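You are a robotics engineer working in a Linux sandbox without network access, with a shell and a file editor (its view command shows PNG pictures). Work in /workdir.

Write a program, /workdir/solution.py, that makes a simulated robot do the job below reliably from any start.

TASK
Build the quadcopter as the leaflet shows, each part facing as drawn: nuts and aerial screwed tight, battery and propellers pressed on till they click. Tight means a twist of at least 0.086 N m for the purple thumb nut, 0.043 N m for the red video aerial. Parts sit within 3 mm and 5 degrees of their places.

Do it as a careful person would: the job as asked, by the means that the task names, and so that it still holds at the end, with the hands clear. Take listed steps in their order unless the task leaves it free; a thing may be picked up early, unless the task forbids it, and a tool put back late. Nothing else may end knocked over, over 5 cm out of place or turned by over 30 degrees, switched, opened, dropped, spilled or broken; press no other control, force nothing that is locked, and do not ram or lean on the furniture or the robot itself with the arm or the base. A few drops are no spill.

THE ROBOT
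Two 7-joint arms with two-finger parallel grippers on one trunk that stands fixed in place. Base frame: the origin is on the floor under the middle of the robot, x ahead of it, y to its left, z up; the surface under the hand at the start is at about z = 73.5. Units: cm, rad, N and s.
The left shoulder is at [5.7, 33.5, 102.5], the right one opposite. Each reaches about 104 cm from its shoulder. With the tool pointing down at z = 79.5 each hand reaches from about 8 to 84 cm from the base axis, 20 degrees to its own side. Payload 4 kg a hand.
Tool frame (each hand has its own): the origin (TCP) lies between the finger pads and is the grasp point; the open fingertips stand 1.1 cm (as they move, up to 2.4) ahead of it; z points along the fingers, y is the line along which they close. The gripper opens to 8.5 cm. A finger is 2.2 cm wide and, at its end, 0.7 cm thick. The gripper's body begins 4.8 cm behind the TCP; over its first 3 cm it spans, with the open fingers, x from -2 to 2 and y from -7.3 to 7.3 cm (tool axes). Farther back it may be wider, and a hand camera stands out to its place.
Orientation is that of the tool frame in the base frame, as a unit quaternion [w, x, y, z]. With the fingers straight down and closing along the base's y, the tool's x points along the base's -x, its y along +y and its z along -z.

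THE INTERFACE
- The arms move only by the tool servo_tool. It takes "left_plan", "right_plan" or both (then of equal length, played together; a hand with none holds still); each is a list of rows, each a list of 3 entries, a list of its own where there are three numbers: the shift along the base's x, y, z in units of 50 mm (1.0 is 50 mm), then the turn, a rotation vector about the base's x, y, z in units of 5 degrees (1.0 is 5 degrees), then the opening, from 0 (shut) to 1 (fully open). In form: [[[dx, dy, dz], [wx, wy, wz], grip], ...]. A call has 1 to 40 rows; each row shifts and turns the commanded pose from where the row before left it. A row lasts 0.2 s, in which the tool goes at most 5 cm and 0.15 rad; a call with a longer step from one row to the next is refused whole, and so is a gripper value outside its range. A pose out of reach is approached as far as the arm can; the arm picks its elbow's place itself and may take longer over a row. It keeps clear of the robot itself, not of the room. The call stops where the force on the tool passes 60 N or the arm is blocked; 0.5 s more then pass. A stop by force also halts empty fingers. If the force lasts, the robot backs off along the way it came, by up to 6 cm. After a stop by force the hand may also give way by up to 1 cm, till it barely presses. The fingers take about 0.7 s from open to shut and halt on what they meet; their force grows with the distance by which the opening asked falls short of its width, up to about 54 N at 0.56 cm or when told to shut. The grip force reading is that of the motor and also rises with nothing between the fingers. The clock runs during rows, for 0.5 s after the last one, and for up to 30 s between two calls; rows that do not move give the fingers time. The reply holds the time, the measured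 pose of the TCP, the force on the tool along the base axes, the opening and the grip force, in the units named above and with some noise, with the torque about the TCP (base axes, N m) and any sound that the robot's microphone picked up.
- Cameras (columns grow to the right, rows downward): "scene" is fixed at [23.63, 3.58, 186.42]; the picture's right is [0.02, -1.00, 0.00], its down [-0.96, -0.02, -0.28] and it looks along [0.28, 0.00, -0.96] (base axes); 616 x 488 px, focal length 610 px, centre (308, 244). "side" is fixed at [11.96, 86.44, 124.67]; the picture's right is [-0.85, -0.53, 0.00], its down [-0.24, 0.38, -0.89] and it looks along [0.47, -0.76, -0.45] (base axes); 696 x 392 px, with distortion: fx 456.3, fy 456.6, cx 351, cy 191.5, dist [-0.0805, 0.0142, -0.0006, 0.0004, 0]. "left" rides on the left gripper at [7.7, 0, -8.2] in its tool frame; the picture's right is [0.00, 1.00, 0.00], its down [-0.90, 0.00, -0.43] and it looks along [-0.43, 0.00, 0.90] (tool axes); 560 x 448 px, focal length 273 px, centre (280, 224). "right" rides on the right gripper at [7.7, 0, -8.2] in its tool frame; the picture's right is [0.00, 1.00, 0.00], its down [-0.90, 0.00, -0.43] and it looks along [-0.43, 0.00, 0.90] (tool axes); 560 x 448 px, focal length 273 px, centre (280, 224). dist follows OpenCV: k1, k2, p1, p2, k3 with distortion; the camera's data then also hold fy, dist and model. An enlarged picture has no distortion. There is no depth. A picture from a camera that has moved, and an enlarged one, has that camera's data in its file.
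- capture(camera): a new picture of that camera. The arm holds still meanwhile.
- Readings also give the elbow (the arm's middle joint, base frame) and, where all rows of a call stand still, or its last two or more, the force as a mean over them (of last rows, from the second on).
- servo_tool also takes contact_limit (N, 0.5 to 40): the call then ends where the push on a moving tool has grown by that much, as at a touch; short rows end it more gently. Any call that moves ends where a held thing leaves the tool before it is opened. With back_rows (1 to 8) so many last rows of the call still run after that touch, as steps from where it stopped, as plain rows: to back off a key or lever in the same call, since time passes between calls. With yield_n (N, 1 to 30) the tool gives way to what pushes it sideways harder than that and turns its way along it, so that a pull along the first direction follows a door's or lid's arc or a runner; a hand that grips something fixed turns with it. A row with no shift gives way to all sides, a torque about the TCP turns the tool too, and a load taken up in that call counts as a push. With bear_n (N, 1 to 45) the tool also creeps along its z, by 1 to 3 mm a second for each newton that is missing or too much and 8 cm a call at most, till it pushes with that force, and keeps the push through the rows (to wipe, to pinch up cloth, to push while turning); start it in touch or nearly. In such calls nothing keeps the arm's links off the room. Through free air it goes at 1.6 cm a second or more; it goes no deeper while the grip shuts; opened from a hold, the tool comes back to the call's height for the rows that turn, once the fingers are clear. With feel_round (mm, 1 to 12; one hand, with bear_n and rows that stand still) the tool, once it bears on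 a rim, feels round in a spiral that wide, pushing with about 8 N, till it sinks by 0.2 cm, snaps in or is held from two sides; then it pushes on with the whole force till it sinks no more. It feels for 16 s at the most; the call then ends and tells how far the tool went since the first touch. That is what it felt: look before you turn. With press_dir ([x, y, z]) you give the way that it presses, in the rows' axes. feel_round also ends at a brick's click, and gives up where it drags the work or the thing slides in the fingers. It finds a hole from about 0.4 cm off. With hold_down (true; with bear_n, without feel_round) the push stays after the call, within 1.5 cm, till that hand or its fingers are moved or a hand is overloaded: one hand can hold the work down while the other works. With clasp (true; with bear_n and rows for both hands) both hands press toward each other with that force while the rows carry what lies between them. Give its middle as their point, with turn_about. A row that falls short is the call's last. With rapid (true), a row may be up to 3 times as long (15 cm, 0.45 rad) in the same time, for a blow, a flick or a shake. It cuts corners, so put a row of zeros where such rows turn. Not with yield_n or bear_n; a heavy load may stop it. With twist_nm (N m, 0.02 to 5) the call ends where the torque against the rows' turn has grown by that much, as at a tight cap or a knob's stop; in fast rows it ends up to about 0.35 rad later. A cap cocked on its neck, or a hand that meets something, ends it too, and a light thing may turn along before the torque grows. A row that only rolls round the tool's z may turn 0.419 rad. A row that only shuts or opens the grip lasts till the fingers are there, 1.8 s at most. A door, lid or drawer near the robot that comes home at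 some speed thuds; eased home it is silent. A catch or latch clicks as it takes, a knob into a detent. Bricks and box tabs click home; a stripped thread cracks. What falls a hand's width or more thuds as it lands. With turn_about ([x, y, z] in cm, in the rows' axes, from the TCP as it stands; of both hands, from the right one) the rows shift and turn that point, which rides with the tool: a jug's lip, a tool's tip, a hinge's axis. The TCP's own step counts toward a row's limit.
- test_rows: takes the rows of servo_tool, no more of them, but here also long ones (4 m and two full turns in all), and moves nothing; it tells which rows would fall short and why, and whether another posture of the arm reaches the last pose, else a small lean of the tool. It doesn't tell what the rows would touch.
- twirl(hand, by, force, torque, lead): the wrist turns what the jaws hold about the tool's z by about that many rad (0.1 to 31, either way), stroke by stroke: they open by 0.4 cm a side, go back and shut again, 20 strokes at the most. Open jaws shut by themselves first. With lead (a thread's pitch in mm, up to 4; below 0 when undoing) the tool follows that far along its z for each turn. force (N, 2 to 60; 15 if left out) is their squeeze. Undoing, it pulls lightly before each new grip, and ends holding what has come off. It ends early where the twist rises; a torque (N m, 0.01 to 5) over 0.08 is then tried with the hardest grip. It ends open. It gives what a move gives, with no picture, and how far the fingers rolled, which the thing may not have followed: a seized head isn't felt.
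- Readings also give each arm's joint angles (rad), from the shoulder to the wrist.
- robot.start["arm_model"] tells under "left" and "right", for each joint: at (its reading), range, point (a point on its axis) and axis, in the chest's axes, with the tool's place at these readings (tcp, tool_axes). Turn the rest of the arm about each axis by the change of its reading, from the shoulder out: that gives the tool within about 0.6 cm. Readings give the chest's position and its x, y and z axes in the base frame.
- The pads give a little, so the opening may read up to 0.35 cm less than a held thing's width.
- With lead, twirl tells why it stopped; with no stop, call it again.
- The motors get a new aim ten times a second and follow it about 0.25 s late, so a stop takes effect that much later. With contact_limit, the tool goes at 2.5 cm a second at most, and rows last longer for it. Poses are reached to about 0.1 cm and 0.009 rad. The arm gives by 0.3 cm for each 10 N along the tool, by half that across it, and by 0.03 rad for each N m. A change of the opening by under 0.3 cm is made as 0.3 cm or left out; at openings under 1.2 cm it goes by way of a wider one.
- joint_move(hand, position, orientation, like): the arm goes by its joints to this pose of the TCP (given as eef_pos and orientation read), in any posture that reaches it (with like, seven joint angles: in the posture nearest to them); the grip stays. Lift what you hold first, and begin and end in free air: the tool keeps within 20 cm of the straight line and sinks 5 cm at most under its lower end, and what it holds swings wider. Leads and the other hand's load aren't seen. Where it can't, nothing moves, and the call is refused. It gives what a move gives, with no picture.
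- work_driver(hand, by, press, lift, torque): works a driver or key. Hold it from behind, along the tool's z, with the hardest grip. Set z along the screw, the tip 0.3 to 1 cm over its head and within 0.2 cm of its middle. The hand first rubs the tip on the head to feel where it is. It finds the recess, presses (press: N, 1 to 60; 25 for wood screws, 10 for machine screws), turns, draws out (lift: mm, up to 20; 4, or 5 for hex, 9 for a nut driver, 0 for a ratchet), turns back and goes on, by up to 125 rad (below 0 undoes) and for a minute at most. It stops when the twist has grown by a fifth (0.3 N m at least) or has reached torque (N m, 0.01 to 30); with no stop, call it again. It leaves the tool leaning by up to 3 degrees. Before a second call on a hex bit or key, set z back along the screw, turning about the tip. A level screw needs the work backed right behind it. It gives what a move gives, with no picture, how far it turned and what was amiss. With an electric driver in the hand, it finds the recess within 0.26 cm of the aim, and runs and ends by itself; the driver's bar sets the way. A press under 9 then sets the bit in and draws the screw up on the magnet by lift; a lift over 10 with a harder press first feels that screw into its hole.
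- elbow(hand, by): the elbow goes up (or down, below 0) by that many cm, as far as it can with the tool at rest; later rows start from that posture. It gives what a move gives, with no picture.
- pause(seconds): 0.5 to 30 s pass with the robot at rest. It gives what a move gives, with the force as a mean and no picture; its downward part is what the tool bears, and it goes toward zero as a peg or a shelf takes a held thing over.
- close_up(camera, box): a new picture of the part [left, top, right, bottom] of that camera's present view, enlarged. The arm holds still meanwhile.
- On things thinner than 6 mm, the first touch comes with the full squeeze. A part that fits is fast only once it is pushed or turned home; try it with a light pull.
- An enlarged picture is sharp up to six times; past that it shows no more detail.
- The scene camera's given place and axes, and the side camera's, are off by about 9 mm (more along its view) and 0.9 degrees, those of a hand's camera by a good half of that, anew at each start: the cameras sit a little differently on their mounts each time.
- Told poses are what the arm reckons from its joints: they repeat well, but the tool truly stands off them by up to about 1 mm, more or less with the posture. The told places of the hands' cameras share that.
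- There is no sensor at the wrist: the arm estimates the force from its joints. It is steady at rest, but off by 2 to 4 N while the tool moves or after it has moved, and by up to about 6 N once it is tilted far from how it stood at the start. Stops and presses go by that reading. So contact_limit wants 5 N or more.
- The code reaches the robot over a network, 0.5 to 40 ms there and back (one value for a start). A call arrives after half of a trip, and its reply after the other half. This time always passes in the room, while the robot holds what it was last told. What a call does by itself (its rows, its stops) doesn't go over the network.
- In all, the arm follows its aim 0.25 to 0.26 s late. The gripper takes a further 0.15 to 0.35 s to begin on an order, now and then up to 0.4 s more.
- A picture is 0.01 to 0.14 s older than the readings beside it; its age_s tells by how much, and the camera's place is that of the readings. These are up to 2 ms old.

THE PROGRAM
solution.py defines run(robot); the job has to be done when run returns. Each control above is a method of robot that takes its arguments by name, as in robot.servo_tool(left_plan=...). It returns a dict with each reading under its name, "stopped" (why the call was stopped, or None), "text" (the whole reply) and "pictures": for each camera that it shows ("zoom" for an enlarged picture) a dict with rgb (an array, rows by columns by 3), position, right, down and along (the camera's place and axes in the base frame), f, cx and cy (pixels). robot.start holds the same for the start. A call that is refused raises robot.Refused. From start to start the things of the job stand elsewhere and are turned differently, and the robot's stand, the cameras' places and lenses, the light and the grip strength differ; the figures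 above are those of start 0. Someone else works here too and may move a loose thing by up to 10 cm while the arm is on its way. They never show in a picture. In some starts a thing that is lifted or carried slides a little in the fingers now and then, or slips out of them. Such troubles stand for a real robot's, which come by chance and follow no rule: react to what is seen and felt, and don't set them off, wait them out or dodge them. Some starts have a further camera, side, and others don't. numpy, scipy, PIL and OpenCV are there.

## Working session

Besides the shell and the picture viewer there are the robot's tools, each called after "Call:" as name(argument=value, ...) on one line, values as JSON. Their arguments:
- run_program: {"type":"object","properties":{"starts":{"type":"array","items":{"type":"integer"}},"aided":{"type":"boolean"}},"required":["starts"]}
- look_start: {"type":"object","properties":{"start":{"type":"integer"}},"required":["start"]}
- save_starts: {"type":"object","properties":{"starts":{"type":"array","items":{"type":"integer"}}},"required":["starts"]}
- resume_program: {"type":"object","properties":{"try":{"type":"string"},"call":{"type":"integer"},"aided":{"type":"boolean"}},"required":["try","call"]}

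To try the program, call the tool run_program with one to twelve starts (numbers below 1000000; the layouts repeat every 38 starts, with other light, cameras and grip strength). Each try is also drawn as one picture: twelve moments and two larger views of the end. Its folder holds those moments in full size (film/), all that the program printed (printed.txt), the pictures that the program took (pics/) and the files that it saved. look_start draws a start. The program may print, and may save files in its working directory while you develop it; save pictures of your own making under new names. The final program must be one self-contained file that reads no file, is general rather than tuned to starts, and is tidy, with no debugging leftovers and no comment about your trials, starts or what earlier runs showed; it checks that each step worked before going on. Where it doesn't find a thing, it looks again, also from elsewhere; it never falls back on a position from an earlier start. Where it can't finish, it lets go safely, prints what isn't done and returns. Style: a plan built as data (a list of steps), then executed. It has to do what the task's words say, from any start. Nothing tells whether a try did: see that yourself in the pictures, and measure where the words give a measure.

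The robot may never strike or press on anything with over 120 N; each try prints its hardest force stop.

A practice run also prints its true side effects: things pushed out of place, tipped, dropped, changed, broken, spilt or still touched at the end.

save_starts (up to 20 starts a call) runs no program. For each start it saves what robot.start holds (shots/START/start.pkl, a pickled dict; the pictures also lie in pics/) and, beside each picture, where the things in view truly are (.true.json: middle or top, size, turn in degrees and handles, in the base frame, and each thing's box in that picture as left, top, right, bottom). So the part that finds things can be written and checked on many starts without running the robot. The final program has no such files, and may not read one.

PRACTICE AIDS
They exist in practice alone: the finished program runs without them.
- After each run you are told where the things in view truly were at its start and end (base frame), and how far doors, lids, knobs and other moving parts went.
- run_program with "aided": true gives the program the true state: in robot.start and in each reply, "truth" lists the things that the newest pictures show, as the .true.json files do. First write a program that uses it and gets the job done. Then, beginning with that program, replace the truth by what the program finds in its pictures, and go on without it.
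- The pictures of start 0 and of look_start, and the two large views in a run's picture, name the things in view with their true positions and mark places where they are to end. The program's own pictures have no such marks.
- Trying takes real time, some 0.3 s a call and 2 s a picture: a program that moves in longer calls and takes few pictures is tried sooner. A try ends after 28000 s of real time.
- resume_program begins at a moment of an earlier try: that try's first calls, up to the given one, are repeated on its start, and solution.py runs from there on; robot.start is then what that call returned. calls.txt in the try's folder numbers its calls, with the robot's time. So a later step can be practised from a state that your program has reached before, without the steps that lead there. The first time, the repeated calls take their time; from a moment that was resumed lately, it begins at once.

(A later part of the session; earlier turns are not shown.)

```bash
cd /workdir; ls; wc -l src/*.py dev/*.py dev/*.sh; ls runs | tail -20
```

```text
__pycache__
bak
dev
pics
runs
shots
solution.py
src
start0
    81 src/a_geom.py
   136 src/b_solid.py
   139 src/c_parts.py
   205 src/d_fit.py
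   176 src/e_find.py
   188 src/f_hand.py
   111 src/g_kinds.py
   131 src/h_bench.py
   195 src/i_choose.py
    53 src/j_move.py
   153 src/k_look.py
   109 src/l_handle.py
   177 src/m_build.py
    88 dev/ba.py
    76 dev/dbg.py
    23 dev/lib.py
    32 dev/lib0.py
    37 dev/lib1.py
    17 dev/montage.py
    21 dev/ortho.py
    49 dev/pmodels.py
    28 dev/show.py
    21 dev/t1.py
    21 dev/t2.py
    27 dev/t3.py
    11 dev/x1.py
    17 dev/x2.py
    16 dev/x_collect.py
     3 dev/build.sh
     3 dev/lg.sh
     2 dev/snap.sh
  2346 total
011_start20
011_start22
011_start6
012_start0
013_start0
013_start2
014_start0
015_start0
016_start0
017_start0
018_start0
019_start0
020_start0
021_start0
022_start0
023_start0
024_start0
024_start1
024_start2
024_start3
```

```bash
cd /workdir; cat src/a_geom.py src/b_solid.py src/c_parts.py
```

```text
from dataclasses import dataclass
from functools import cached_property, lru_cache
from itertools import product

import cv2
import numpy as np
from scipy import ndimage
from scipy.optimize import least_squares
from scipy.spatial import cKDTree
from scipy.spatial.transform import Rotation

# ----------------------------------------------------------------------------
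# Geometry. Lengths are in cm, angles in degrees, poses are 4 x 4 matrices.
# ----------------------------------------------------------------------------

UP = np.array([0.0, 0.0, 1.0])


def pose(rotation=None, place=(0, 0, 0)):
    result = np.eye(4)
    if rotation is not None:
        result[:3, :3] = rotation
    result[:3, 3] = place
    return result


def shift(x=0.0, y=0.0, z=0.0):
    return pose(None, (x, y, z))


def turn(axis, degrees):
    return pose(Rotation.from_euler(axis, degrees, degrees=True).as_matrix())


def flat(x, y, yaw=0.0, z=0.0):
    return shift(x, y, z) @ turn("z", yaw)


def inverse(T):
    return pose(T[:3, :3].T, -T[:3, :3].T @ T[:3, 3])


def apply(T, points):
    return np.asarray(points, float) @ T[:3, :3].T + T[:3, 3]


def from_step(step):
    """The pose for a shift and a rotation vector (rad), six numbers."""
    return pose(Rotation.from_rotvec(step[3:]).as_matrix(), step[:3])


def to_step(T):
    return np.r_[T[:3, 3], Rotation.from_matrix(T[:3, :3]).as_rotvec()]


def about(point, T):
    """The same motion, but about a point instead of the origin."""
    return shift(*point) @ T @ shift(*np.negative(point))


def yaw_of(T):
    return np.degrees(np.arctan2(T[1, 0], T[0, 0]))


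def tilt_of(T):
    return np.degrees(np.arccos(np.clip(T[2, 2], -1, 1)))


def wrap(degrees, period=360.0):
    return (degrees + period / 2) % period - period / 2


def unit(v):
    v = np.asarray(v, float)
    return v / np.maximum(np.linalg.norm(v, axis=-1, keepdims=True), 1e-12)


def heading(degrees):
    return np.array([np.cos(np.radians(degrees)), np.sin(np.radians(degrees)), 0.0])


# ----------------------------------------------------------------------------
# Shapes: every thing is a list of painted convex solids.
# ----------------------------------------------------------------------------

PAINTS = {
    "mat": (100, 140, 112), "black": (28, 28, 32), "white": (205, 205, 205),
    "grey": (160, 160, 168), "steel": (130, 135, 132), "red": (185, 55, 50),
    "orange": (215, 120, 55), "yellow": (225, 190, 45), "brass": (160, 130, 50),
    "blue": (45, 90, 175), "purple": (110, 60, 160), "unsure": (0, 0, 0),
}
PAINT_NAMES = list(PAINTS)
PAINT_RGB = np.array(list(PAINTS.values()), float)
MAT, STEEL, UNSURE = (PAINT_NAMES.index(name) for name in ("mat", "steel", "unsure"))


class Solid:
    """A convex solid, given as a stack of anticlockwise rings of corners."""

    def __init__(self, rings, paint):
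        self.rings = np.asarray(rings, float)
        self.paint = paint

    def moved(self, T):
        return Solid(apply(T, self.rings), self.paint)


def prism(outline, z0, z1, paint):
    return Solid([[(x, y, z) for x, y in outline] for z in (z0, z1)], paint)


def oblong(x0, x1, y0, y1, radius=0.0, steps=3):
    """The outline of a rectangle with rounded corners."""
    corners = [(x1 - radius, y1 - radius), (x0 + radius, y1 - radius),
               (x0 + radius, y0 + radius), (x1 - radius, y0 + radius)]
    angles = np.linspace(0, 90, steps + 1) if radius else [0]
    return [np.add(corner, radius * heading(90 * k + a)[:2])
            for k, corner in enumerate(corners) for a in angles]


def block(x0, x1, half_width, z0, z1, paint, radius=0.0, y=0.0):
    return prism(oblong(x0, x1, y - half_width, y + half_width, radius), z0, z1, paint)


def lathe(x, y, profile, paint, sides=20):
    """A solid of revolution; the profile lists (radius, height) from below."""
    rim = np.array([heading(360 * k / sides) for k in range(sides)])
    return Solid([rim * radius + (x, y, z) for radius, z in profile], paint)


def spot(x, y, radius, z, paint="black"):
    return lathe(x, y, [(radius, z), (radius, z + 0.004)], paint, 16)


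def around(solids, angles):
    return [solid.moved(turn("z", angle)) for angle in angles for solid in solids]


class Shape:
    """The solids of one thing, packed for casting rays and listing edges."""

    def __init__(self, solids):
        self.solids = solids
        self.paints = np.array([PAINT_NAMES.index(solid.paint) for solid in solids])
        self.points = np.concatenate([solid.rings.reshape(-1, 3) for solid in solids])
        planes, edges, self.faces, self.corners = [], [], [], []
        point, face = 0, 0
        for number, solid in enumerate(solids):
            rings = solid.rings
            k, n = rings.shape[:2]
            after = np.roll(rings, -1, 1)
            caps = np.cross(rings[[0, -1]], after[[0, -1]]).sum(1) * [[-1], [1]]
            sides = np.cross(after[1:] - rings[:-1], rings[1:] - after[:-1])
            normals = unit(np.concatenate([caps[:1], sides.reshape(-1, 3), caps[1:]]))
            planes.append(np.c_[normals, (rings.reshape(-1, 3) @ normals.T).max(0)])
            corner = point + np.arange(k * n).reshape(k, n)
            side = face + 1 + np.arange((k - 1) * n).reshape(k - 1, n)
            band = np.vstack([np.full(n, face), side, np.full(n, side.max() + 1)])
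            for columns in ((corner, np.roll(corner, -1, 1), band[:-1], band[1:]),
                            (corner[:-1], corner[1:], np.roll(side, 1, 1), side)):
                edges.append(np.stack([*columns, np.full_like(columns[0], number)], -1).reshape(-1, 5))
            self.faces.append(slice(face, face + len(normals)))
            self.corners.append(slice(point, point + k * n))
            point, face = point + k * n, face + len(normals)
        self.planes, self.edges = np.concatenate(planes), np.concatenate(edges)
        self.middles = np.array([self.points[span].mean(0) for span in self.corners])
        self.radii = np.array([np.linalg.norm(self.points[span] - middle, axis=1).max()
                               for span, middle in zip(self.corners, self.middles)])
        self.middle = (self.points.min(0) + self.points.max(0)) / 2
        self.radius = np.linalg.norm(self.points - self.middle, axis=1).max()

    def cast(self, eye, rays):
        """Distance, paint and surface normal where each unit ray first meets the shape."""
        reach = np.full(len(rays), np.inf)
        paint = np.full(len(rays), MAT)
        normal = np.zeros((len(rays), 3))
        offsets = self.middles - eye
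        near = (offsets ** 2).sum(1)[:, None] - (offsets @ rays.T) ** 2 < self.radii[:, None] ** 2
        for number in np.flatnonzero(near.any(1)):
            which = np.flatnonzero(near[number])
            planes = self.planes[self.faces[number]]
            slope = rays[which] @ planes[:, :3].T + 1e-12
            cross = (planes[:, 3] - planes[:, :3] @ eye) / slope
            entries = np.where(slope < 0, cross, -np.inf)
            entry, leave = entries.max(1), np.where(slope > 0, cross, np.inf).min(1)
            hit = (entry < leave) & (entry > 0) & (entry < reach[which])
            reach[which[hit]] = entry[hit]
            paint[which[hit]] = self.paints[number]
            normal[which[hit]] = planes[entries[hit].argmax(1), :3]
        return reach, paint, normal

    def surface(self, spacing):
        """Points spread over the outside."""
        ends = self.points[self.edges[:, :2]]
        counts = np.ceil(np.linalg.norm(ends[:, 1] - ends[:, 0], axis=1) / spacing).astype(int) + 1
        points = [np.linspace(a, b, count) for (a, b), count in zip(ends, counts)]
        across = np.arange(-self.radius, self.radius, spacing)
        grid = np.stack(np.meshgrid(across, across, [0.0]), -1).reshape(-1, 3)
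        for axis, sign in product(range(3), (1, -1)):
            eye = self.middle + 300 * sign * np.roll(UP, axis)
            rays = unit(self.middle + np.roll(grid, axis, 1) - eye)
            reach = self.cast(eye, rays)[0]
            points.append((eye + rays * np.minimum(reach, 1e3)[:, None])[np.isfinite(reach)])
        points = np.concatenate(points)
        return points[np.unique(np.rint(points / (0.6 * spacing)), axis=0, return_index=True)[1]]

    def gap(self, points, within=3.0):
        """How near the points come to the shape (a low estimate); below 0 if one is inside."""
        nearest = within
        for faces, corners in zip(self.faces, self.corners):
            box = self.points[corners]
            close = points[((points > box.min(0) - nearest) & (points < box.max(0) + nearest)).all(1)]
            if len(close):
                nearest = min(nearest, (close @ self.planes[faces, :3].T - self.planes[faces, 3]).max(1).min())
        return nearest


# ----------------------------------------------------------------------------
# The parts. Each has x toward the drone's nose, z up and z = 0 at its foot.
# ----------------------------------------------------------------------------

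CORNERS = (45, 135, 225, 315)
POST, STUD, PIN, MOTOR = 2.157, 4.8, 6.4, 7.7
DECK, ROOF, BELL = 0.8, 3.8, 4.12


def plate(tab_end, z0, z1):
    body = [(8.0, 1.4), (7.3, 2.1), (-7.0, 2.1), (-7.7, 1.4), (-7.7, -1.4), (-7.0, -2.1), (7.3, -2.1), (8.0, -1.4)]
    return [prism(body, z0, z1, "black"), block(-2.6, 2.6, 3.3, z0, z1, "black"),
            *around([block(3, tab_end, 1.1, z0, z1, "black")], CORNERS)]


def peg(x, radius, z0, z1, paint, cone=0.3):
    return lathe(x, 0, [(radius, z0), (radius, z1 - cone), (0.45 * radius, z1)], paint, 12)


def rails(x, half_length, z0, z1, angles):
    """Orange walls whose inner face, at x, is bevelled along the top."""
    rings = [[(a, b, z) for a, b in oblong(x + bevel, x + 0.32, -half_length, half_length)]
             for z, bevel in ((z0, 0), (z1 - 0.17, 0), (z1, 0.17))]
    return around([Solid(rings, "orange")], angles)


def bottom_plate():
    seat = rails(1.03, 1.55, DECK, 1.6, (0, 180)) + rails(1.23, 1.33, DECK, 1.6, (90, 270))
    pegs = [peg(STUD, 0.2, DECK, 5.38, "steel"), peg(PIN, 0.19, DECK, 1.6, "steel"), peg(POST, 0.14, DECK, 3.4, "brass")]
    return plate(7.1, 0.5, DECK) + around(pegs, CORNERS) + [wall.moved(shift(6.4)) for wall in seat]


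def top_plate():
    return [*plate(5.7, 0, 0.28), *around([spot(STUD, 0, 0.24, 0.28, "unsure")], CORNERS),
            *rails(3.64, 1.2, 0.28, 0.97, (0, 180)), *rails(1.79, 1.6, 0.28, 1.28, (90, 270)),
            *[block(-3.2, -2.4, 0.26, 0.28, 0.29, "brass", y=y) for y in (-0.6, 0.6)],
            lathe(0, 0, [(0.56, 0.28), (0.56, 0.48)], "brass", 6).moved(flat(-6.4, 0, 30)),
            peg(-6.4, 0.3, 0.48, 1.19, "brass", 0.2)]


def board(paint):
    return [block(-1.95, 1.95, 1.95, 0.72, 0.89, paint, 0.2),
            *around([spot(POST, 0, 0.18, 0.89), lathe(POST, 0, [(0.41, 0), (0.41, 0.72)], "steel", 12)], CORNERS),
            *[block(-1, 1, 0.25, z0, z1, paint, y=y) for y in (-1.7, 1.7)
              for z0, z1, paint in ((0.89, 1.11, "white"), (0.4, 0.72, "unsure"))]]


def driver_board():
    fins = [block(-1.06, 1.06, 0.095, 0.89, 1.13, "steel", y=0.362 * k) for k in range(-3, 4)]
    capacitor = lathe(0, 0, [(0.49, 1.95), (0.49, 3.6)], "yellow").moved(shift(z=0.66) @ turn("y", -90))
    return [*board("blue"), *fins, capacitor]


def controller():
    arrow = [block(-0.91, 0, 0.31, 1.15, 1.16, "white"), prism([(0, -0.81), (0.96, 0), (0, 0.81)], 1.15, 1.16, "white")]
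    return [*board("purple"), block(-1.08, 1.08, 1.08, 0.89, 1.15, "black"), *arrow]


def drone_camera():
    lens = lathe(0, 0, [(0.685, 1.0), (0.685, 2.1), (0.585, 2.2)], "black")
    return [block(-1, 1, 1.2, 0, 2.45, "white", 0.22), lens.moved(shift(z=1.6) @ turn("y", 90))]


def motor_arm(paint):
    """The origin lies under the stud's hole, and x points toward the motor."""
    windings = around([block(0.61, 1.0, 0.195, BELL, BELL + 0.01, "orange")], range(0, 360, 60))
    motor = [lathe(0, 0, [(1.13, 0), (1.6, 1.61), (1.6, 2.21)], paint),
             lathe(0, 0, [(1.35, 2.21), (1.35, 2.64)], "black"),
             lathe(0, 0, [(1.4, 2.64), (1.4, 3.74), (1.16, BELL)], "steel"),
             spot(0, 0, 1.16, BELL, "white"), peg(0, 0.255, BELL, 4.95, "steel"), *windings]
    return [block(-0.805, 0.805, 0.805, DECK, ROOF, paint, 0.22), spot(0, 0, 0.226, ROOF),
            block(0, 2.41, 0.805, DECK, 2.2, paint, 0.22), spot(PIN - STUD, 0, 0.226, 2.2),
            block(2.2, 6.7, 0.7, 0.99, 2.14, paint), block(2.2, 6.5, 0.267, 2.14, 2.31, "black"),
            *[block(x - 0.4, x + 0.4, 0.71, 1.26, 1.86, "black") for x in (3.3, 4.5, 5.7)],
            lathe(3.2, 0, [(0.5, 0), (0.5, 0.99)], paint, 12), *[solid.moved(shift(MOTOR)) for solid in motor]]


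def thumb_nut():
    return [lathe(0, 0, [(0.77, 0), (0.77, 1.79)], "purple", 24), spot(0, 0, 0.23, 1.79)]


def aerial():
    return [lathe(0, 0, [(0.555, 0), (0.655, 0.1), (0.655, 1.6)], "brass"),
            lathe(0, 0, [(0.615, 1.6), (0.3, 2.17)], "black"), lathe(0, 0, [(0.3, 2.17), (0.3, 5.0)], "black"),
            lathe(0, 0, [(0.43, 5.0), (0.895, 5.3), (0.895, 6.81), (0.59, 7.21)], "red")]


def battery():
    return [block(-2.7, 3.61, 1.755, 0, 2.97, "grey", 0.3), block(-3.61, -2.325, 1.76, 0, 2.975, "red", 0.3),
            block(-1.775, 3.26, 1.305, 2.97, 2.98, "white")]


def propeller(paint, hand):
    """The blades lean one way or the other, as hand is 1 or -1."""
    stations = [(0.6, 0.345, 0.21), (1.7, 0.58, 0.27), (2.9, 0.74, 0.26),
                (4.2, 0.68, 0.195), (5.6, 0.45, 0.1), (6.33, 0.12, 0.02)]
    rings = [[(x, side * half, 0.35 + side * hand * rise + skin) for side, skin in
              ((1, -0.03), (1, 0.03), (-1, 0.03), (-1, -0.03))] for x, half, rise in stations]
    blade = [Solid(rings[k:k + 2], paint) for k in range(5)]
    hub = lathe(0, 0, [(0.71, 0), (0.71, 1.62), (0.53, 1.95), (0.22, 2.2)], paint)
    return [hub, *around(blade, (0, 120, 240))]


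def stand():
    return [block(-2, 2, 2, 0, 0.79, "steel", 0.4), block(-1.95, 1.95, 1.95, 0.79, 0.8, "grey", 0.35),
            peg(0, 0.28, 0.8, 1.5, "steel")]


def leaflet():
    """The origin lies at the middle of its foot, and it leans toward x."""
    return [block(0, 30.7, 21.5, -0.3, 0, "white").moved(shift(z=0.15) @ turn("y", -60))]


def fingertip(width):
    """How far the fingertips stand ahead of the TCP at this opening."""
    return 2.4 - 5.715 * (1 - np.sqrt(1 - (width / 11.43 - 0.103) ** 2))


def gripper(width, margin=0.0):
    """The hand's outer form in the tool frame."""
    tip, half = fingertip(width), width / 2

    def taper(*sections):
        return Solid([[(x, y, z) for x, y in oblong(x0 - margin, x1 + margin, y0 - margin, y1 + margin)]
                      for z, x0, x1, y0, y1 in sections], "unsure")

    finger = [taper((tip - 3.8, -1.1, 1.1, half, half + 0.75), (tip + margin, -1.1, 1.1, half, half + 0.75)),
              taper((tip - 3.8, -0.8, 0.8, half + 0.5, half + 1.6), (tip - 0.5, -0.8, 0.8, half + 0.5, half + 1.4)),
              taper((-7.8, -2, 2, 0.3, 5.8 + 0.35 * half), (tip - 5.4, -2, 2, 0.75 * half, half + 3.3),
                    (tip - 3.8, -1.6, 1.6, half, half + 1.8))]
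    return [*around(finger, (0, 180)), taper((-7.8, -2, 2, -4, 4), (-4.8, -2, 2, -4, 4))]


def wrist():
    """What lies behind the hand, in the tool frame: the wrist and its cameras."""
    return [lathe(0, 0, [(4.8, -36), (4.8, -7.8)], "unsure", 8), block(3, 10.8, 1.8, -12.3, -7.3, "unsure"),
            block(-6.5, 0, 2.5, -12, -6.5, "unsure"), block(0, 8.5, 4.8, -21, -15, "unsure")]
```

```bash
cd /workdir; cat src/d_fit.py src/e_find.py
```

```text
# ----------------------------------------------------------------------------
# Measuring: the edges of a shape are fitted to the edges in a picture.
# ----------------------------------------------------------------------------

# Colour contrast is judged mostly by hue, since glare and shade change brightness.
CONTRAST = np.array([[0.13, 0.13, 0.13], [-0.5, 1.0, -0.5], [0.7, 0.0, -0.7]])


class View:
    """A picture with the pose of its camera (x right, y down, z along)."""

    def __init__(self, picture, correction=np.eye(4)):
        axes = np.column_stack([picture[key] for key in ("right", "down", "along")])
        self.told = pose(Rotation.from_matrix(axes).as_matrix(), picture["position"])
        self.camera = self.told @ correction
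        self.rgb = picture["rgb"]
        self.f = picture["f"]
        self.centre = np.array([picture["cx"], picture["cy"]]) - 0.5
        self.size = np.array(self.rgb.shape[1::-1])
        self.blurred = {}

    @property
    def eye(self):
        return self.camera[:3, 3]

    def project(self, points):
        local = apply(inverse(self.camera), points)
        return self.centre + self.f * local[..., :2] / np.maximum(local[..., 2:], 0.5)

    def rays(self, pixels):
        local = (np.asarray(pixels, float) - self.centre) / self.f
        return unit(np.concatenate([local, np.ones_like(local[..., :1])], -1)) @ self.camera[:3, :3].T

    def on_level(self, pixels, z):
        rays = self.rays(pixels)
        return self.eye + rays * (z - self.eye[2]) / np.minimum(rays[..., 2:], -0.05)

    def inside(self, pixels, margin=0):
        return ((pixels >= margin) & (pixels < self.size - 1 - margin)).all(-1)

    def colours(self, pixels, blur):
        blur = max(0.5, round(2 * blur) / 2)
        if blur not in self.blurred:
            self.blurred[blur] = cv2.GaussianBlur(np.float32(self.rgb @ CONTRAST.T), (0, 0), blur)
        return cv2.remap(self.blurred[blur], np.float32(pixels), None, cv2.INTER_LINEAR,
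                         borderMode=cv2.BORDER_REPLICATE)

    def expect(self, scene, pixels):
        """Distance, paint and colour to be expected at the pixels; a scene lists (shape, pose)."""
        rays = self.rays(pixels)
        reach, paint = np.full(len(rays), np.inf), np.full(len(rays), MAT)
        facing_up = np.ones(len(rays))
        for shape, T in scene:
            r, p, normal = shape.cast(apply(inverse(T), self.eye), rays @ T[:3, :3])
            nearer = r < reach
            reach[nearer], paint[nearer] = r[nearer], p[nearer]
            facing_up[nearer] = normal[nearer] @ T[2, :3]
        shade = 0.6 + 0.4 * np.clip(facing_up, -0.4, 1)
        return reach, paint, (PAINT_RGB[paint] * shade[:, None]) @ CONTRAST.T


class Outline:
    """Points on those edges of a shape that should show in a view."""

    def __init__(self, view, shape, T, others=(), count=700):
        eye = apply(inverse(T), view.eye)
        facing = shape.planes[:, :3] @ eye > shape.planes[:, 3]
        first, second = shape.edges[:, 2], shape.edges[:, 3]
        bend = (shape.planes[first, :3] * shape.planes[second, :3]).sum(1)
        edges = shape.edges[(facing[first] != facing[second]) | (facing[first] & (bend < 0.5))]
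        ends = view.project(apply(T, shape.points[edges[:, :2]]))
        lengths = np.linalg.norm(ends[:, 1] - ends[:, 0], axis=1)
        marks = np.r_[0, np.cumsum(lengths)]
        along = np.arange(0.5, marks[-1], max(2.0, min(8.0, marks[-1] / (3 * count))))
        which = np.searchsorted(marks, along) - 1
        share = ((along - marks[which]) / lengths[which])[:, None]
        corners = edges[which, :2]
        points = shape.points[corners[:, 0]] * (1 - share) + shape.points[corners[:, 1]] * share
        normals = unit(ends[which, 1] - ends[which, 0])[:, ::-1] * [1, -1]
        pixels = view.project(apply(T, points))
        keep = view.inside(pixels, 4)
        corners, share, points, normals, pixels = (a[keep] for a in (corners, share, points, normals, pixels))

        distance = np.linalg.norm(points - eye, axis=1)
        aside = normals * (0.02 * view.f / distance)[:, None]
        reach, paint, colour = (a.reshape(2, len(points), *a.shape[1:]) for a in view.expect(
            [(shape, T), *others], np.concatenate([pixels - aside, pixels + aside])))
        change = colour[1] - colour[0]
        mirrors_mat = (paint == STEEL).any(0) & (paint == MAT).any(0)
        keep = ((reach.min(0) > distance - 0.2) & (paint != UNSURE).all(0) & ~mirrors_mat
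                & (np.linalg.norm(change, axis=1) > 12))
        self.corners, self.share = corners[keep], share[keep]
        self.points, self.normals = points[keep], normals[keep]
        self.change, self.paints = unit(change[keep]), paint[:, keep]

    def __len__(self):
        return len(self.points)


class Matches:
    """For each outline point, the edges of the right colours that lie across it."""

    def __init__(self, view, outline, T, span):
        self.view, self.points, self.normals = view, outline.points, outline.normals
        placed = apply(T, outline.points)
        self.pixels = view.project(placed)
        self.scale = view.f / np.linalg.norm(placed - view.eye, axis=1)
        stride = max(0.5, span * np.median(self.scale) / 14)
        self.offsets = np.arange(-15, 16) * stride
        across = self.pixels[:, None] + self.normals[:, None] * self.offsets[:, None]
        sideways = self.normals[:, None, ::-1] * [1, -1] * max(1.0, stride)
        profile = sum(view.colours(across + k * sideways, 0.6 * stride) for k in (-1, 0, 1)) / 3
        slope = (profile[:, 2:] - profile[:, :-2]) * max(1.0, 1 / stride)
        agreeing = (slope * outline.change[:, None]).sum(2)
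        strength = np.linalg.norm(slope, axis=2)
        self.evidence = np.maximum(agreeing, 0) ** 2 / (strength ** 2 + 8.0 ** 2)
        before, here, after = agreeing[:, :-2], agreeing[:, 1:-1], agreeing[:, 2:]
        peaks = (here > before) & (here >= after) & view.inside(across[:, 2:-2], 1)
        bulge = np.where(peaks, before - 2 * here + after, -1)
        self.places = self.offsets[2:-2] + stride * 0.5 * (before - after) / bulge * peaks
        self.weights = self.evidence[:, 1:-1] * peaks

    def best_slide(self):
        """The shift in the picture (pixels) that lays the outline best on the edges."""
        steps = np.arange(-12, 13)
        slides = np.stack(np.meshgrid(steps, steps), -1).reshape(-1, 2)
        slides = slides[np.linalg.norm(slides, axis=1) <= 12]
        columns = np.rint(slides @ self.normals.T).astype(int) + 14
        votes = self.evidence[np.arange(len(self.normals)), columns].mean(1)
        return slides[votes.argmax()] * (self.offsets[1] - self.offsets[0])

    def misfit(self, T, tolerance, slide=(0, 0)):
        """Gap (cm) from each point to its likeliest edge, and the trust in it."""
        moved = ((self.view.project(apply(T, self.points)) - self.pixels) * self.normals).sum(1)
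        gaps = (self.places - moved[:, None]) / self.scale[:, None]
        expected = (self.normals @ slide / self.scale)[:, None]
        likelihood = self.weights * np.exp(-0.5 * ((gaps - expected) / tolerance) ** 2)
        rows, best = np.arange(len(gaps)), likelihood.argmax(1)
        return gaps[rows, best], likelihood[rows, best]

    def equations(self, T, pivot):
        """How a small shift, and turn about the pivot, moves each point across its edge."""
        placed = apply(T, self.points)
        camera = self.view.camera
        local = apply(inverse(camera), placed)
        lean = (self.normals * local[:, :2]).sum(1) / local[:, 2]
        across = np.c_[self.normals, -lean] * (self.view.f / local[:, 2] / self.scale)[:, None]
        across = across @ camera[:3, :3].T
        return np.c_[across, np.cross(placed - pivot, across)]


class Fit:
    """A measured pose, and the share of its outline that lies on edges."""

    def __init__(self, T, score=0.0, seen=0):
        self.pose, self.score, self.seen = T, score, seen


def fit(views, shape, guess, others, slack, span, frame=np.eye(4)):
    """Fit a shape to the views, starting within span of the truth.

    The slack tells how far the pose may stray from the guess: along the frame's
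    axes (cm), then about them (degrees).
    """
    axes = np.kron(np.eye(2), frame[:3, :3])
    stiffness = axes / np.r_[slack[:3], np.radians(slack[3:])] ** 2 @ axes.T
    coarseness = max(np.linalg.norm(apply(guess, shape.middle) - view.eye) / view.f for view in views)
    finest = max(0.02, 0.9 * coarseness)
    T, first = guess, True
    while True:
        tolerance = max(finest, span / 4)
        outlines = [(view, Outline(view, shape, T, others)) for view in views]
        found = [Matches(view, outline, T, 4 * tolerance) for view, outline in outlines if len(outline) > 10]
        if not found:
            return Fit(guess)
        slides = [m.best_slide() if first else np.zeros(2) for m in found]
        for narrowing in (0.7, 0.85, 0.7, 0.6, 0.5):
            pivot = apply(T, shape.middle)
            rows = np.concatenate([m.equations(T, pivot) for m in found])
            gaps, trust = np.concatenate([m.misfit(T, max(0.8 * finest, narrowing * tolerance), slide)
                                          for m, slide in zip(found, slides)], 1)
            slides = [np.zeros(2)] * len(found)
            weights = trust / (trust + 0.15) / (2.5 * tolerance) ** 2 * min(1.0, 400 / len(gaps))
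            strayed = np.r_[pivot - apply(guess, shape.middle), to_step(T @ inverse(guess))[3:]]
            information = rows.T @ (rows * weights[:, None])
            step = np.linalg.solve(information + stiffness, rows.T @ (weights * gaps) - stiffness @ strayed)
            T = about(pivot, from_step(step)) @ T
        if span <= 2 * finest:
            break
        span, first = span / 2, False
    trust = np.concatenate([m.misfit(T, 1.5 * finest)[1] for m in found])
    return Fit(T, float(np.mean(trust > 0.2)), len(trust))


def best_fit(view, shape, guesses, others, slack, span, frame=np.eye(4), enough=0.7):
    """The best fit from several guesses, which are tried only till one is good enough."""
    best = Fit(guesses[0])
    for guess in guesses:
        found = fit([view], shape, guess, others, slack, span, frame)
        best = found if found.score > best.score else best
        if best.score >= enough:
            break
    return best


# ----------------------------------------------------------------------------
# Finding: pictures are laid onto a map of the table, where patterns are sought.
# ----------------------------------------------------------------------------

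TABLE = 73.5
CELL = 0.3
LEVELS = np.arange(0, 5.1, 0.5)
TONES = ["mat", "black", "white", "red", "orange", "yellow", "blue", "purple"]
TONE_OF_PAINT = np.array([TONES.index(name) if name in TONES else
                          {"grey": 2, "steel": 2, "brass": 5, "unsure": -1}[name] for name in PAINT_NAMES])
TELLING = np.array([0, 1, 1, 3, 3, 3, 3, 3])
# Rows: the tone seen. Columns: the tone it speaks for, then 1. Glare turns dark paints white.
SPEAKS_FOR = np.float32(np.c_[np.eye(8), np.ones(8)])
SPEAKS_FOR[2, [1, 6, 7]] = 0.5, 0.2, 0.2
SPEAKS_FOR_BEYOND = np.float32(np.c_[np.full(8, 0.7), np.diag([0, 0.3, 0.3, 1, 0.3, 0.3, 1, 1])[:, 1:], np.ones(8)])
UNSEEN = np.array([0.6] + [0.2] * 7)
HUE_ENDS = [(13, "red"), (33, "orange"), (75, "yellow"), (190, "mat"), (243, "blue"), (325, "purple"), (361, "red")]


def tones_of(view):
    """Each pixel's tone, with the mat serving as the white balance."""
    rgb = cv2.GaussianBlur(np.float32(view.rgb), (0, 0), 0.8)
    red, green, blue = rgb.transpose(2, 0, 1)
    mat = (green > 1.15 * red) & (green > 1.05 * blue) & (green > 50)
    if mat.mean() > 0.02:
        rgb *= np.float32(PAINT_RGB[MAT] / np.median(rgb[mat], 0))
    hue, saturation, value = cv2.cvtColor(rgb, cv2.COLOR_RGB2HSV).transpose(2, 0, 1)
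    ends, names = zip(*HUE_ENDS)
    tones = np.array([TONES.index(name) for name in names], np.uint8)[np.searchsorted(ends, hue)]
    plain = saturation * value < np.where(tones == 0, 0.13 * value + 2, 0.17 * value + 13)
    tones[plain] = np.where(value[plain] < 80, TONES.index("black"), TONES.index("white"))
    return tones


def pixels_of(view):
    return np.stack(np.meshgrid(*map(np.arange, view.size)), -1)


def filled(shape, corners):
    """A mask of the convex hull of corners given as (column, row)."""
    hull = cv2.convexHull(np.ascontiguousarray(np.rint(np.clip(corners, -2e4, 2e4)), np.int32))
    return cv2.fillConvexPoly(np.zeros(shape, np.uint8), hull, 1) > 0


def inland(table, points):
    """How far points lie inside the table's outline."""
    inward = unit(table.mean(0) - (table + np.roll(table, 1, 0)) / 2)
    return (np.asarray(points)[..., :2] @ inward.T - (table * inward).sum(1)).min(-1)


class Chart:
    """For each level over the table, cell and tone: how far the views speak for that tone.

    What lies beyond the table's edge counts little, and what lies within the
    corners of a screen not at all.
    """
    LOW, HIGH = np.array([15.0, -78.0]), np.array([115.0, 78.0])

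    def __init__(self, views, table=None, screen=None):
        self.size = np.ceil((self.HIGH - self.LOW) / CELL).astype(int)
        self.places = self.LOW + CELL * np.stack(np.meshgrid(*map(np.arange, self.size), indexing="ij"), -1)
        votes = np.zeros((len(LEVELS), *self.size, len(TONES) + 1), np.float32)
        for view in views:
            pixels, tones = pixels_of(view), tones_of(view)
            marks = SPEAKS_FOR[tones]
            if table is not None:
                beyond = inland(table, view.on_level(pixels, TABLE)) < 0.3
                marks[beyond] = SPEAKS_FOR_BEYOND[tones[beyond]]
            downward = -view.rays(pixels)[..., 2]
            trust = np.clip((1 - downward) / 0.09, 0.1, 1) * (downward > 0.4)
            if screen is not None:
                trust[filled(tones.shape, view.project(screen))] = 0
            marks = cv2.GaussianBlur(marks * np.float32(trust[..., None]), (0, 0), 0.3 * CELL * view.f / (view.eye[2] - TABLE))
            lens = np.array([[view.f, 0, view.centre[0]], [0, view.f, view.centre[1]], [0, 0, 1]])
            for k, level in enumerate(LEVELS):
                ground = np.column_stack([(0, CELL, 0), (CELL, 0, 0), np.r_[self.LOW, TABLE + level] - view.eye])
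                votes[k] += cv2.warpPerspective(marks, lens @ view.camera[:3, :3].T @ ground, tuple(self.size[::-1]),
                                                flags=cv2.INTER_NEAREST | cv2.WARP_INVERSE_MAP)
        self.seen = votes[..., -1] > 0.05
        self.shares = votes[..., :-1] / np.maximum(votes[..., -1:], 0.05)
        self.shares[~self.seen] = UNSEEN

    def cells(self, places):
        cells = np.rint((np.asarray(places)[..., :2] - self.LOW) / CELL).astype(int)
        return tuple(np.clip(cells[..., k], 0, self.size[k] - 1) for k in (0, 1))

    def tabletop(self):
        """The corners of the largest stretch of mat."""
        mat = cv2.morphologyEx(np.uint8(self.seen[0] & (self.shares[0, ..., 0] > 0.5)), cv2.MORPH_OPEN, np.ones((5, 5)))
        outline = max(cv2.findContours(mat, cv2.RETR_EXTERNAL, cv2.CHAIN_APPROX_SIMPLE)[0], key=cv2.contourArea)
        return self.LOW + CELL * cv2.boxPoints(cv2.minAreaRect(outline))[:, ::-1]

    def covered(self, points, margin):
        marks = np.ones(self.size, bool)
        marks[self.cells(points)] = False
        return ndimage.distance_transform_edt(marks, CELL) <= margin

    def matches(self, pattern, taken, count):
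        """The best places for a pattern outside the taken cells, as (score, pose), the best first."""
        seeds = np.argwhere(~taken & (self.shares[pattern.levels[0], ..., pattern.tones[0]] > 0.35))
        seeds = seeds[::1 + len(seeds) // 4000]
        shares, strides = self.shares.ravel(), np.array(self.shares.strides) // self.shares.itemsize
        around_it = pattern.tones == 0
        best, best_yaw = np.zeros(len(seeds)), np.zeros(len(seeds))
        for yaw in pattern.yaws:
            offsets = np.rint(apply(turn("z", yaw), pattern.points - pattern.points[0])[:, :2] / CELL).astype(int)
            index = (seeds @ strides[1:3])[:, None] + offsets @ strides[1:3] + pattern.tones
            found = shares.take(index + pattern.levels * strides[0], mode="clip")
            found[:, around_it] = np.maximum(found[:, around_it], shares.take(index[:, around_it], mode="clip"))
            score = np.exp(np.log(found @ pattern.groups + 0.01) @ pattern.weights)
            best_yaw = np.where(score > best, yaw, best_yaw)
            best = np.maximum(best, score)
        lever = (pattern.middle - pattern.points[0])[:2] @ [1, 1j]
        middles = self.places[tuple(seeds.T)] @ [1, 1j] + lever * np.exp(1j * np.radians(best_yaw))
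        results = []
        while len(results) < count and best.max(initial=0) > 0.3:
            k = best.argmax()
            T = flat(*self.places[tuple(seeds[k])], best_yaw[k], TABLE) @ shift(*-pattern.points[0, :2])
            results.append((best[k], T @ pattern.rest))
            other_way = abs(wrap(best_yaw - best_yaw[k], pattern.period)) > 65
            best = best * ((abs(middles - middles[k]) > 3) | other_way)
        return results


class Pattern:
    """How a shape at rest looks from above: points with their tones, and mat around them."""

    def __init__(self, shape, rest, period):
        self.rest, self.period, self.middle = rest, period, apply(rest, shape.points).mean(0)
        corners = apply(rest, shape.points)[:, :2]
        step = 0.1 if shape.radius < 10 else 0.3
        axes = [np.arange(low - 1.2, high + 1.2, step) for low, high in zip(corners.min(0), corners.max(0))]
        grid = np.stack(np.meshgrid(*axes, [0.0], indexing="ij"), -1)[:, :, 0]
        eye = np.array([0, 0, 500.0])
        reach, paint, _ = shape.cast(apply(inverse(rest), eye), unit(grid - eye).reshape(-1, 3) @ rest[:3, :3])
        reach, tones = reach.reshape(grid.shape[:2]), TONE_OF_PAINT[paint].reshape(grid.shape[:2])
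        gap, nearest = ndimage.distance_transform_edt(np.isinf(reach), step, return_indices=True)
        heights = (np.linalg.norm(grid - eye, axis=-1) - reach)[tuple(nearest)]
        tones[(heights > LEVELS[-1]) | ((gap > 0) & (abs(gap - 0.6) > 0.15))] = -1

        areas = np.bincount(tones[tones >= 0], minlength=len(TONES)) * step ** 2
        telling = areas ** 0.3 * TELLING
        shown = [tone for tone in np.argsort(-telling) if areas[tone] > 1.1]
        cells = []
        for tone in shown:
            depth = ndimage.distance_transform_edt(tones == tone, step)
            inner = np.argwhere(depth >= np.clip(0.7 * depth.max(), step, 0.3))
            picks = np.linspace(0, len(inner) - 1, int(np.clip(2 * areas[tone], 12, 45))).astype(int)
            cells += [np.unravel_index(depth.argmax(), depth.shape), *inner[picks]]
        cells = tuple(np.transpose(cells))
        self.points, self.tones = grid[cells], tones[cells]
        self.levels = np.rint(heights[cells] / LEVELS[1]).astype(int)
        member = self.tones[:, None] == shown
        self.groups = np.float32(member / member.sum(0))
        self.weights = areas[shown] ** 0.3 / (areas[shown] ** 0.3).sum()
        extent = max(3, np.linalg.norm(self.points - self.points[0], axis=1).max())
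        self.yaws = np.linspace(0, period, int(np.ceil(np.radians(period) * extent / 0.8)), endpoint=False)


def likeness(view, shape, T, others=()):
    """How well the tones in a view agree with a shape in this pose, each tone counting alike."""
    corners = view.project(apply(T, shape.points))
    low, high = np.clip(corners.min(0), 0, view.size - 1), np.clip(corners.max(0), 0, view.size - 1)
    pixels = np.stack(np.meshgrid(*np.linspace(low, high, 45).T), -1).reshape(-1, 2)
    reach, paint, _ = view.expect([(shape, T)], pixels)
    expected = np.where(reach < view.expect(others, pixels)[0], TONE_OF_PAINT[paint], -1)
    expected[paint == STEEL] = -1
    columns, rows = np.rint(pixels).astype(int).T
    seen = tones_of(view)[rows, columns]
    agreement = SPEAKS_FOR[seen, expected]
    counts = np.bincount(expected[expected >= 0], minlength=len(TONES))
    sums = np.bincount(expected[expected >= 0], agreement[expected >= 0], len(TONES))
    weights = np.sqrt(counts)
    return float((sums / np.maximum(counts, 1)) @ weights / max(weights.sum(), 1))
```

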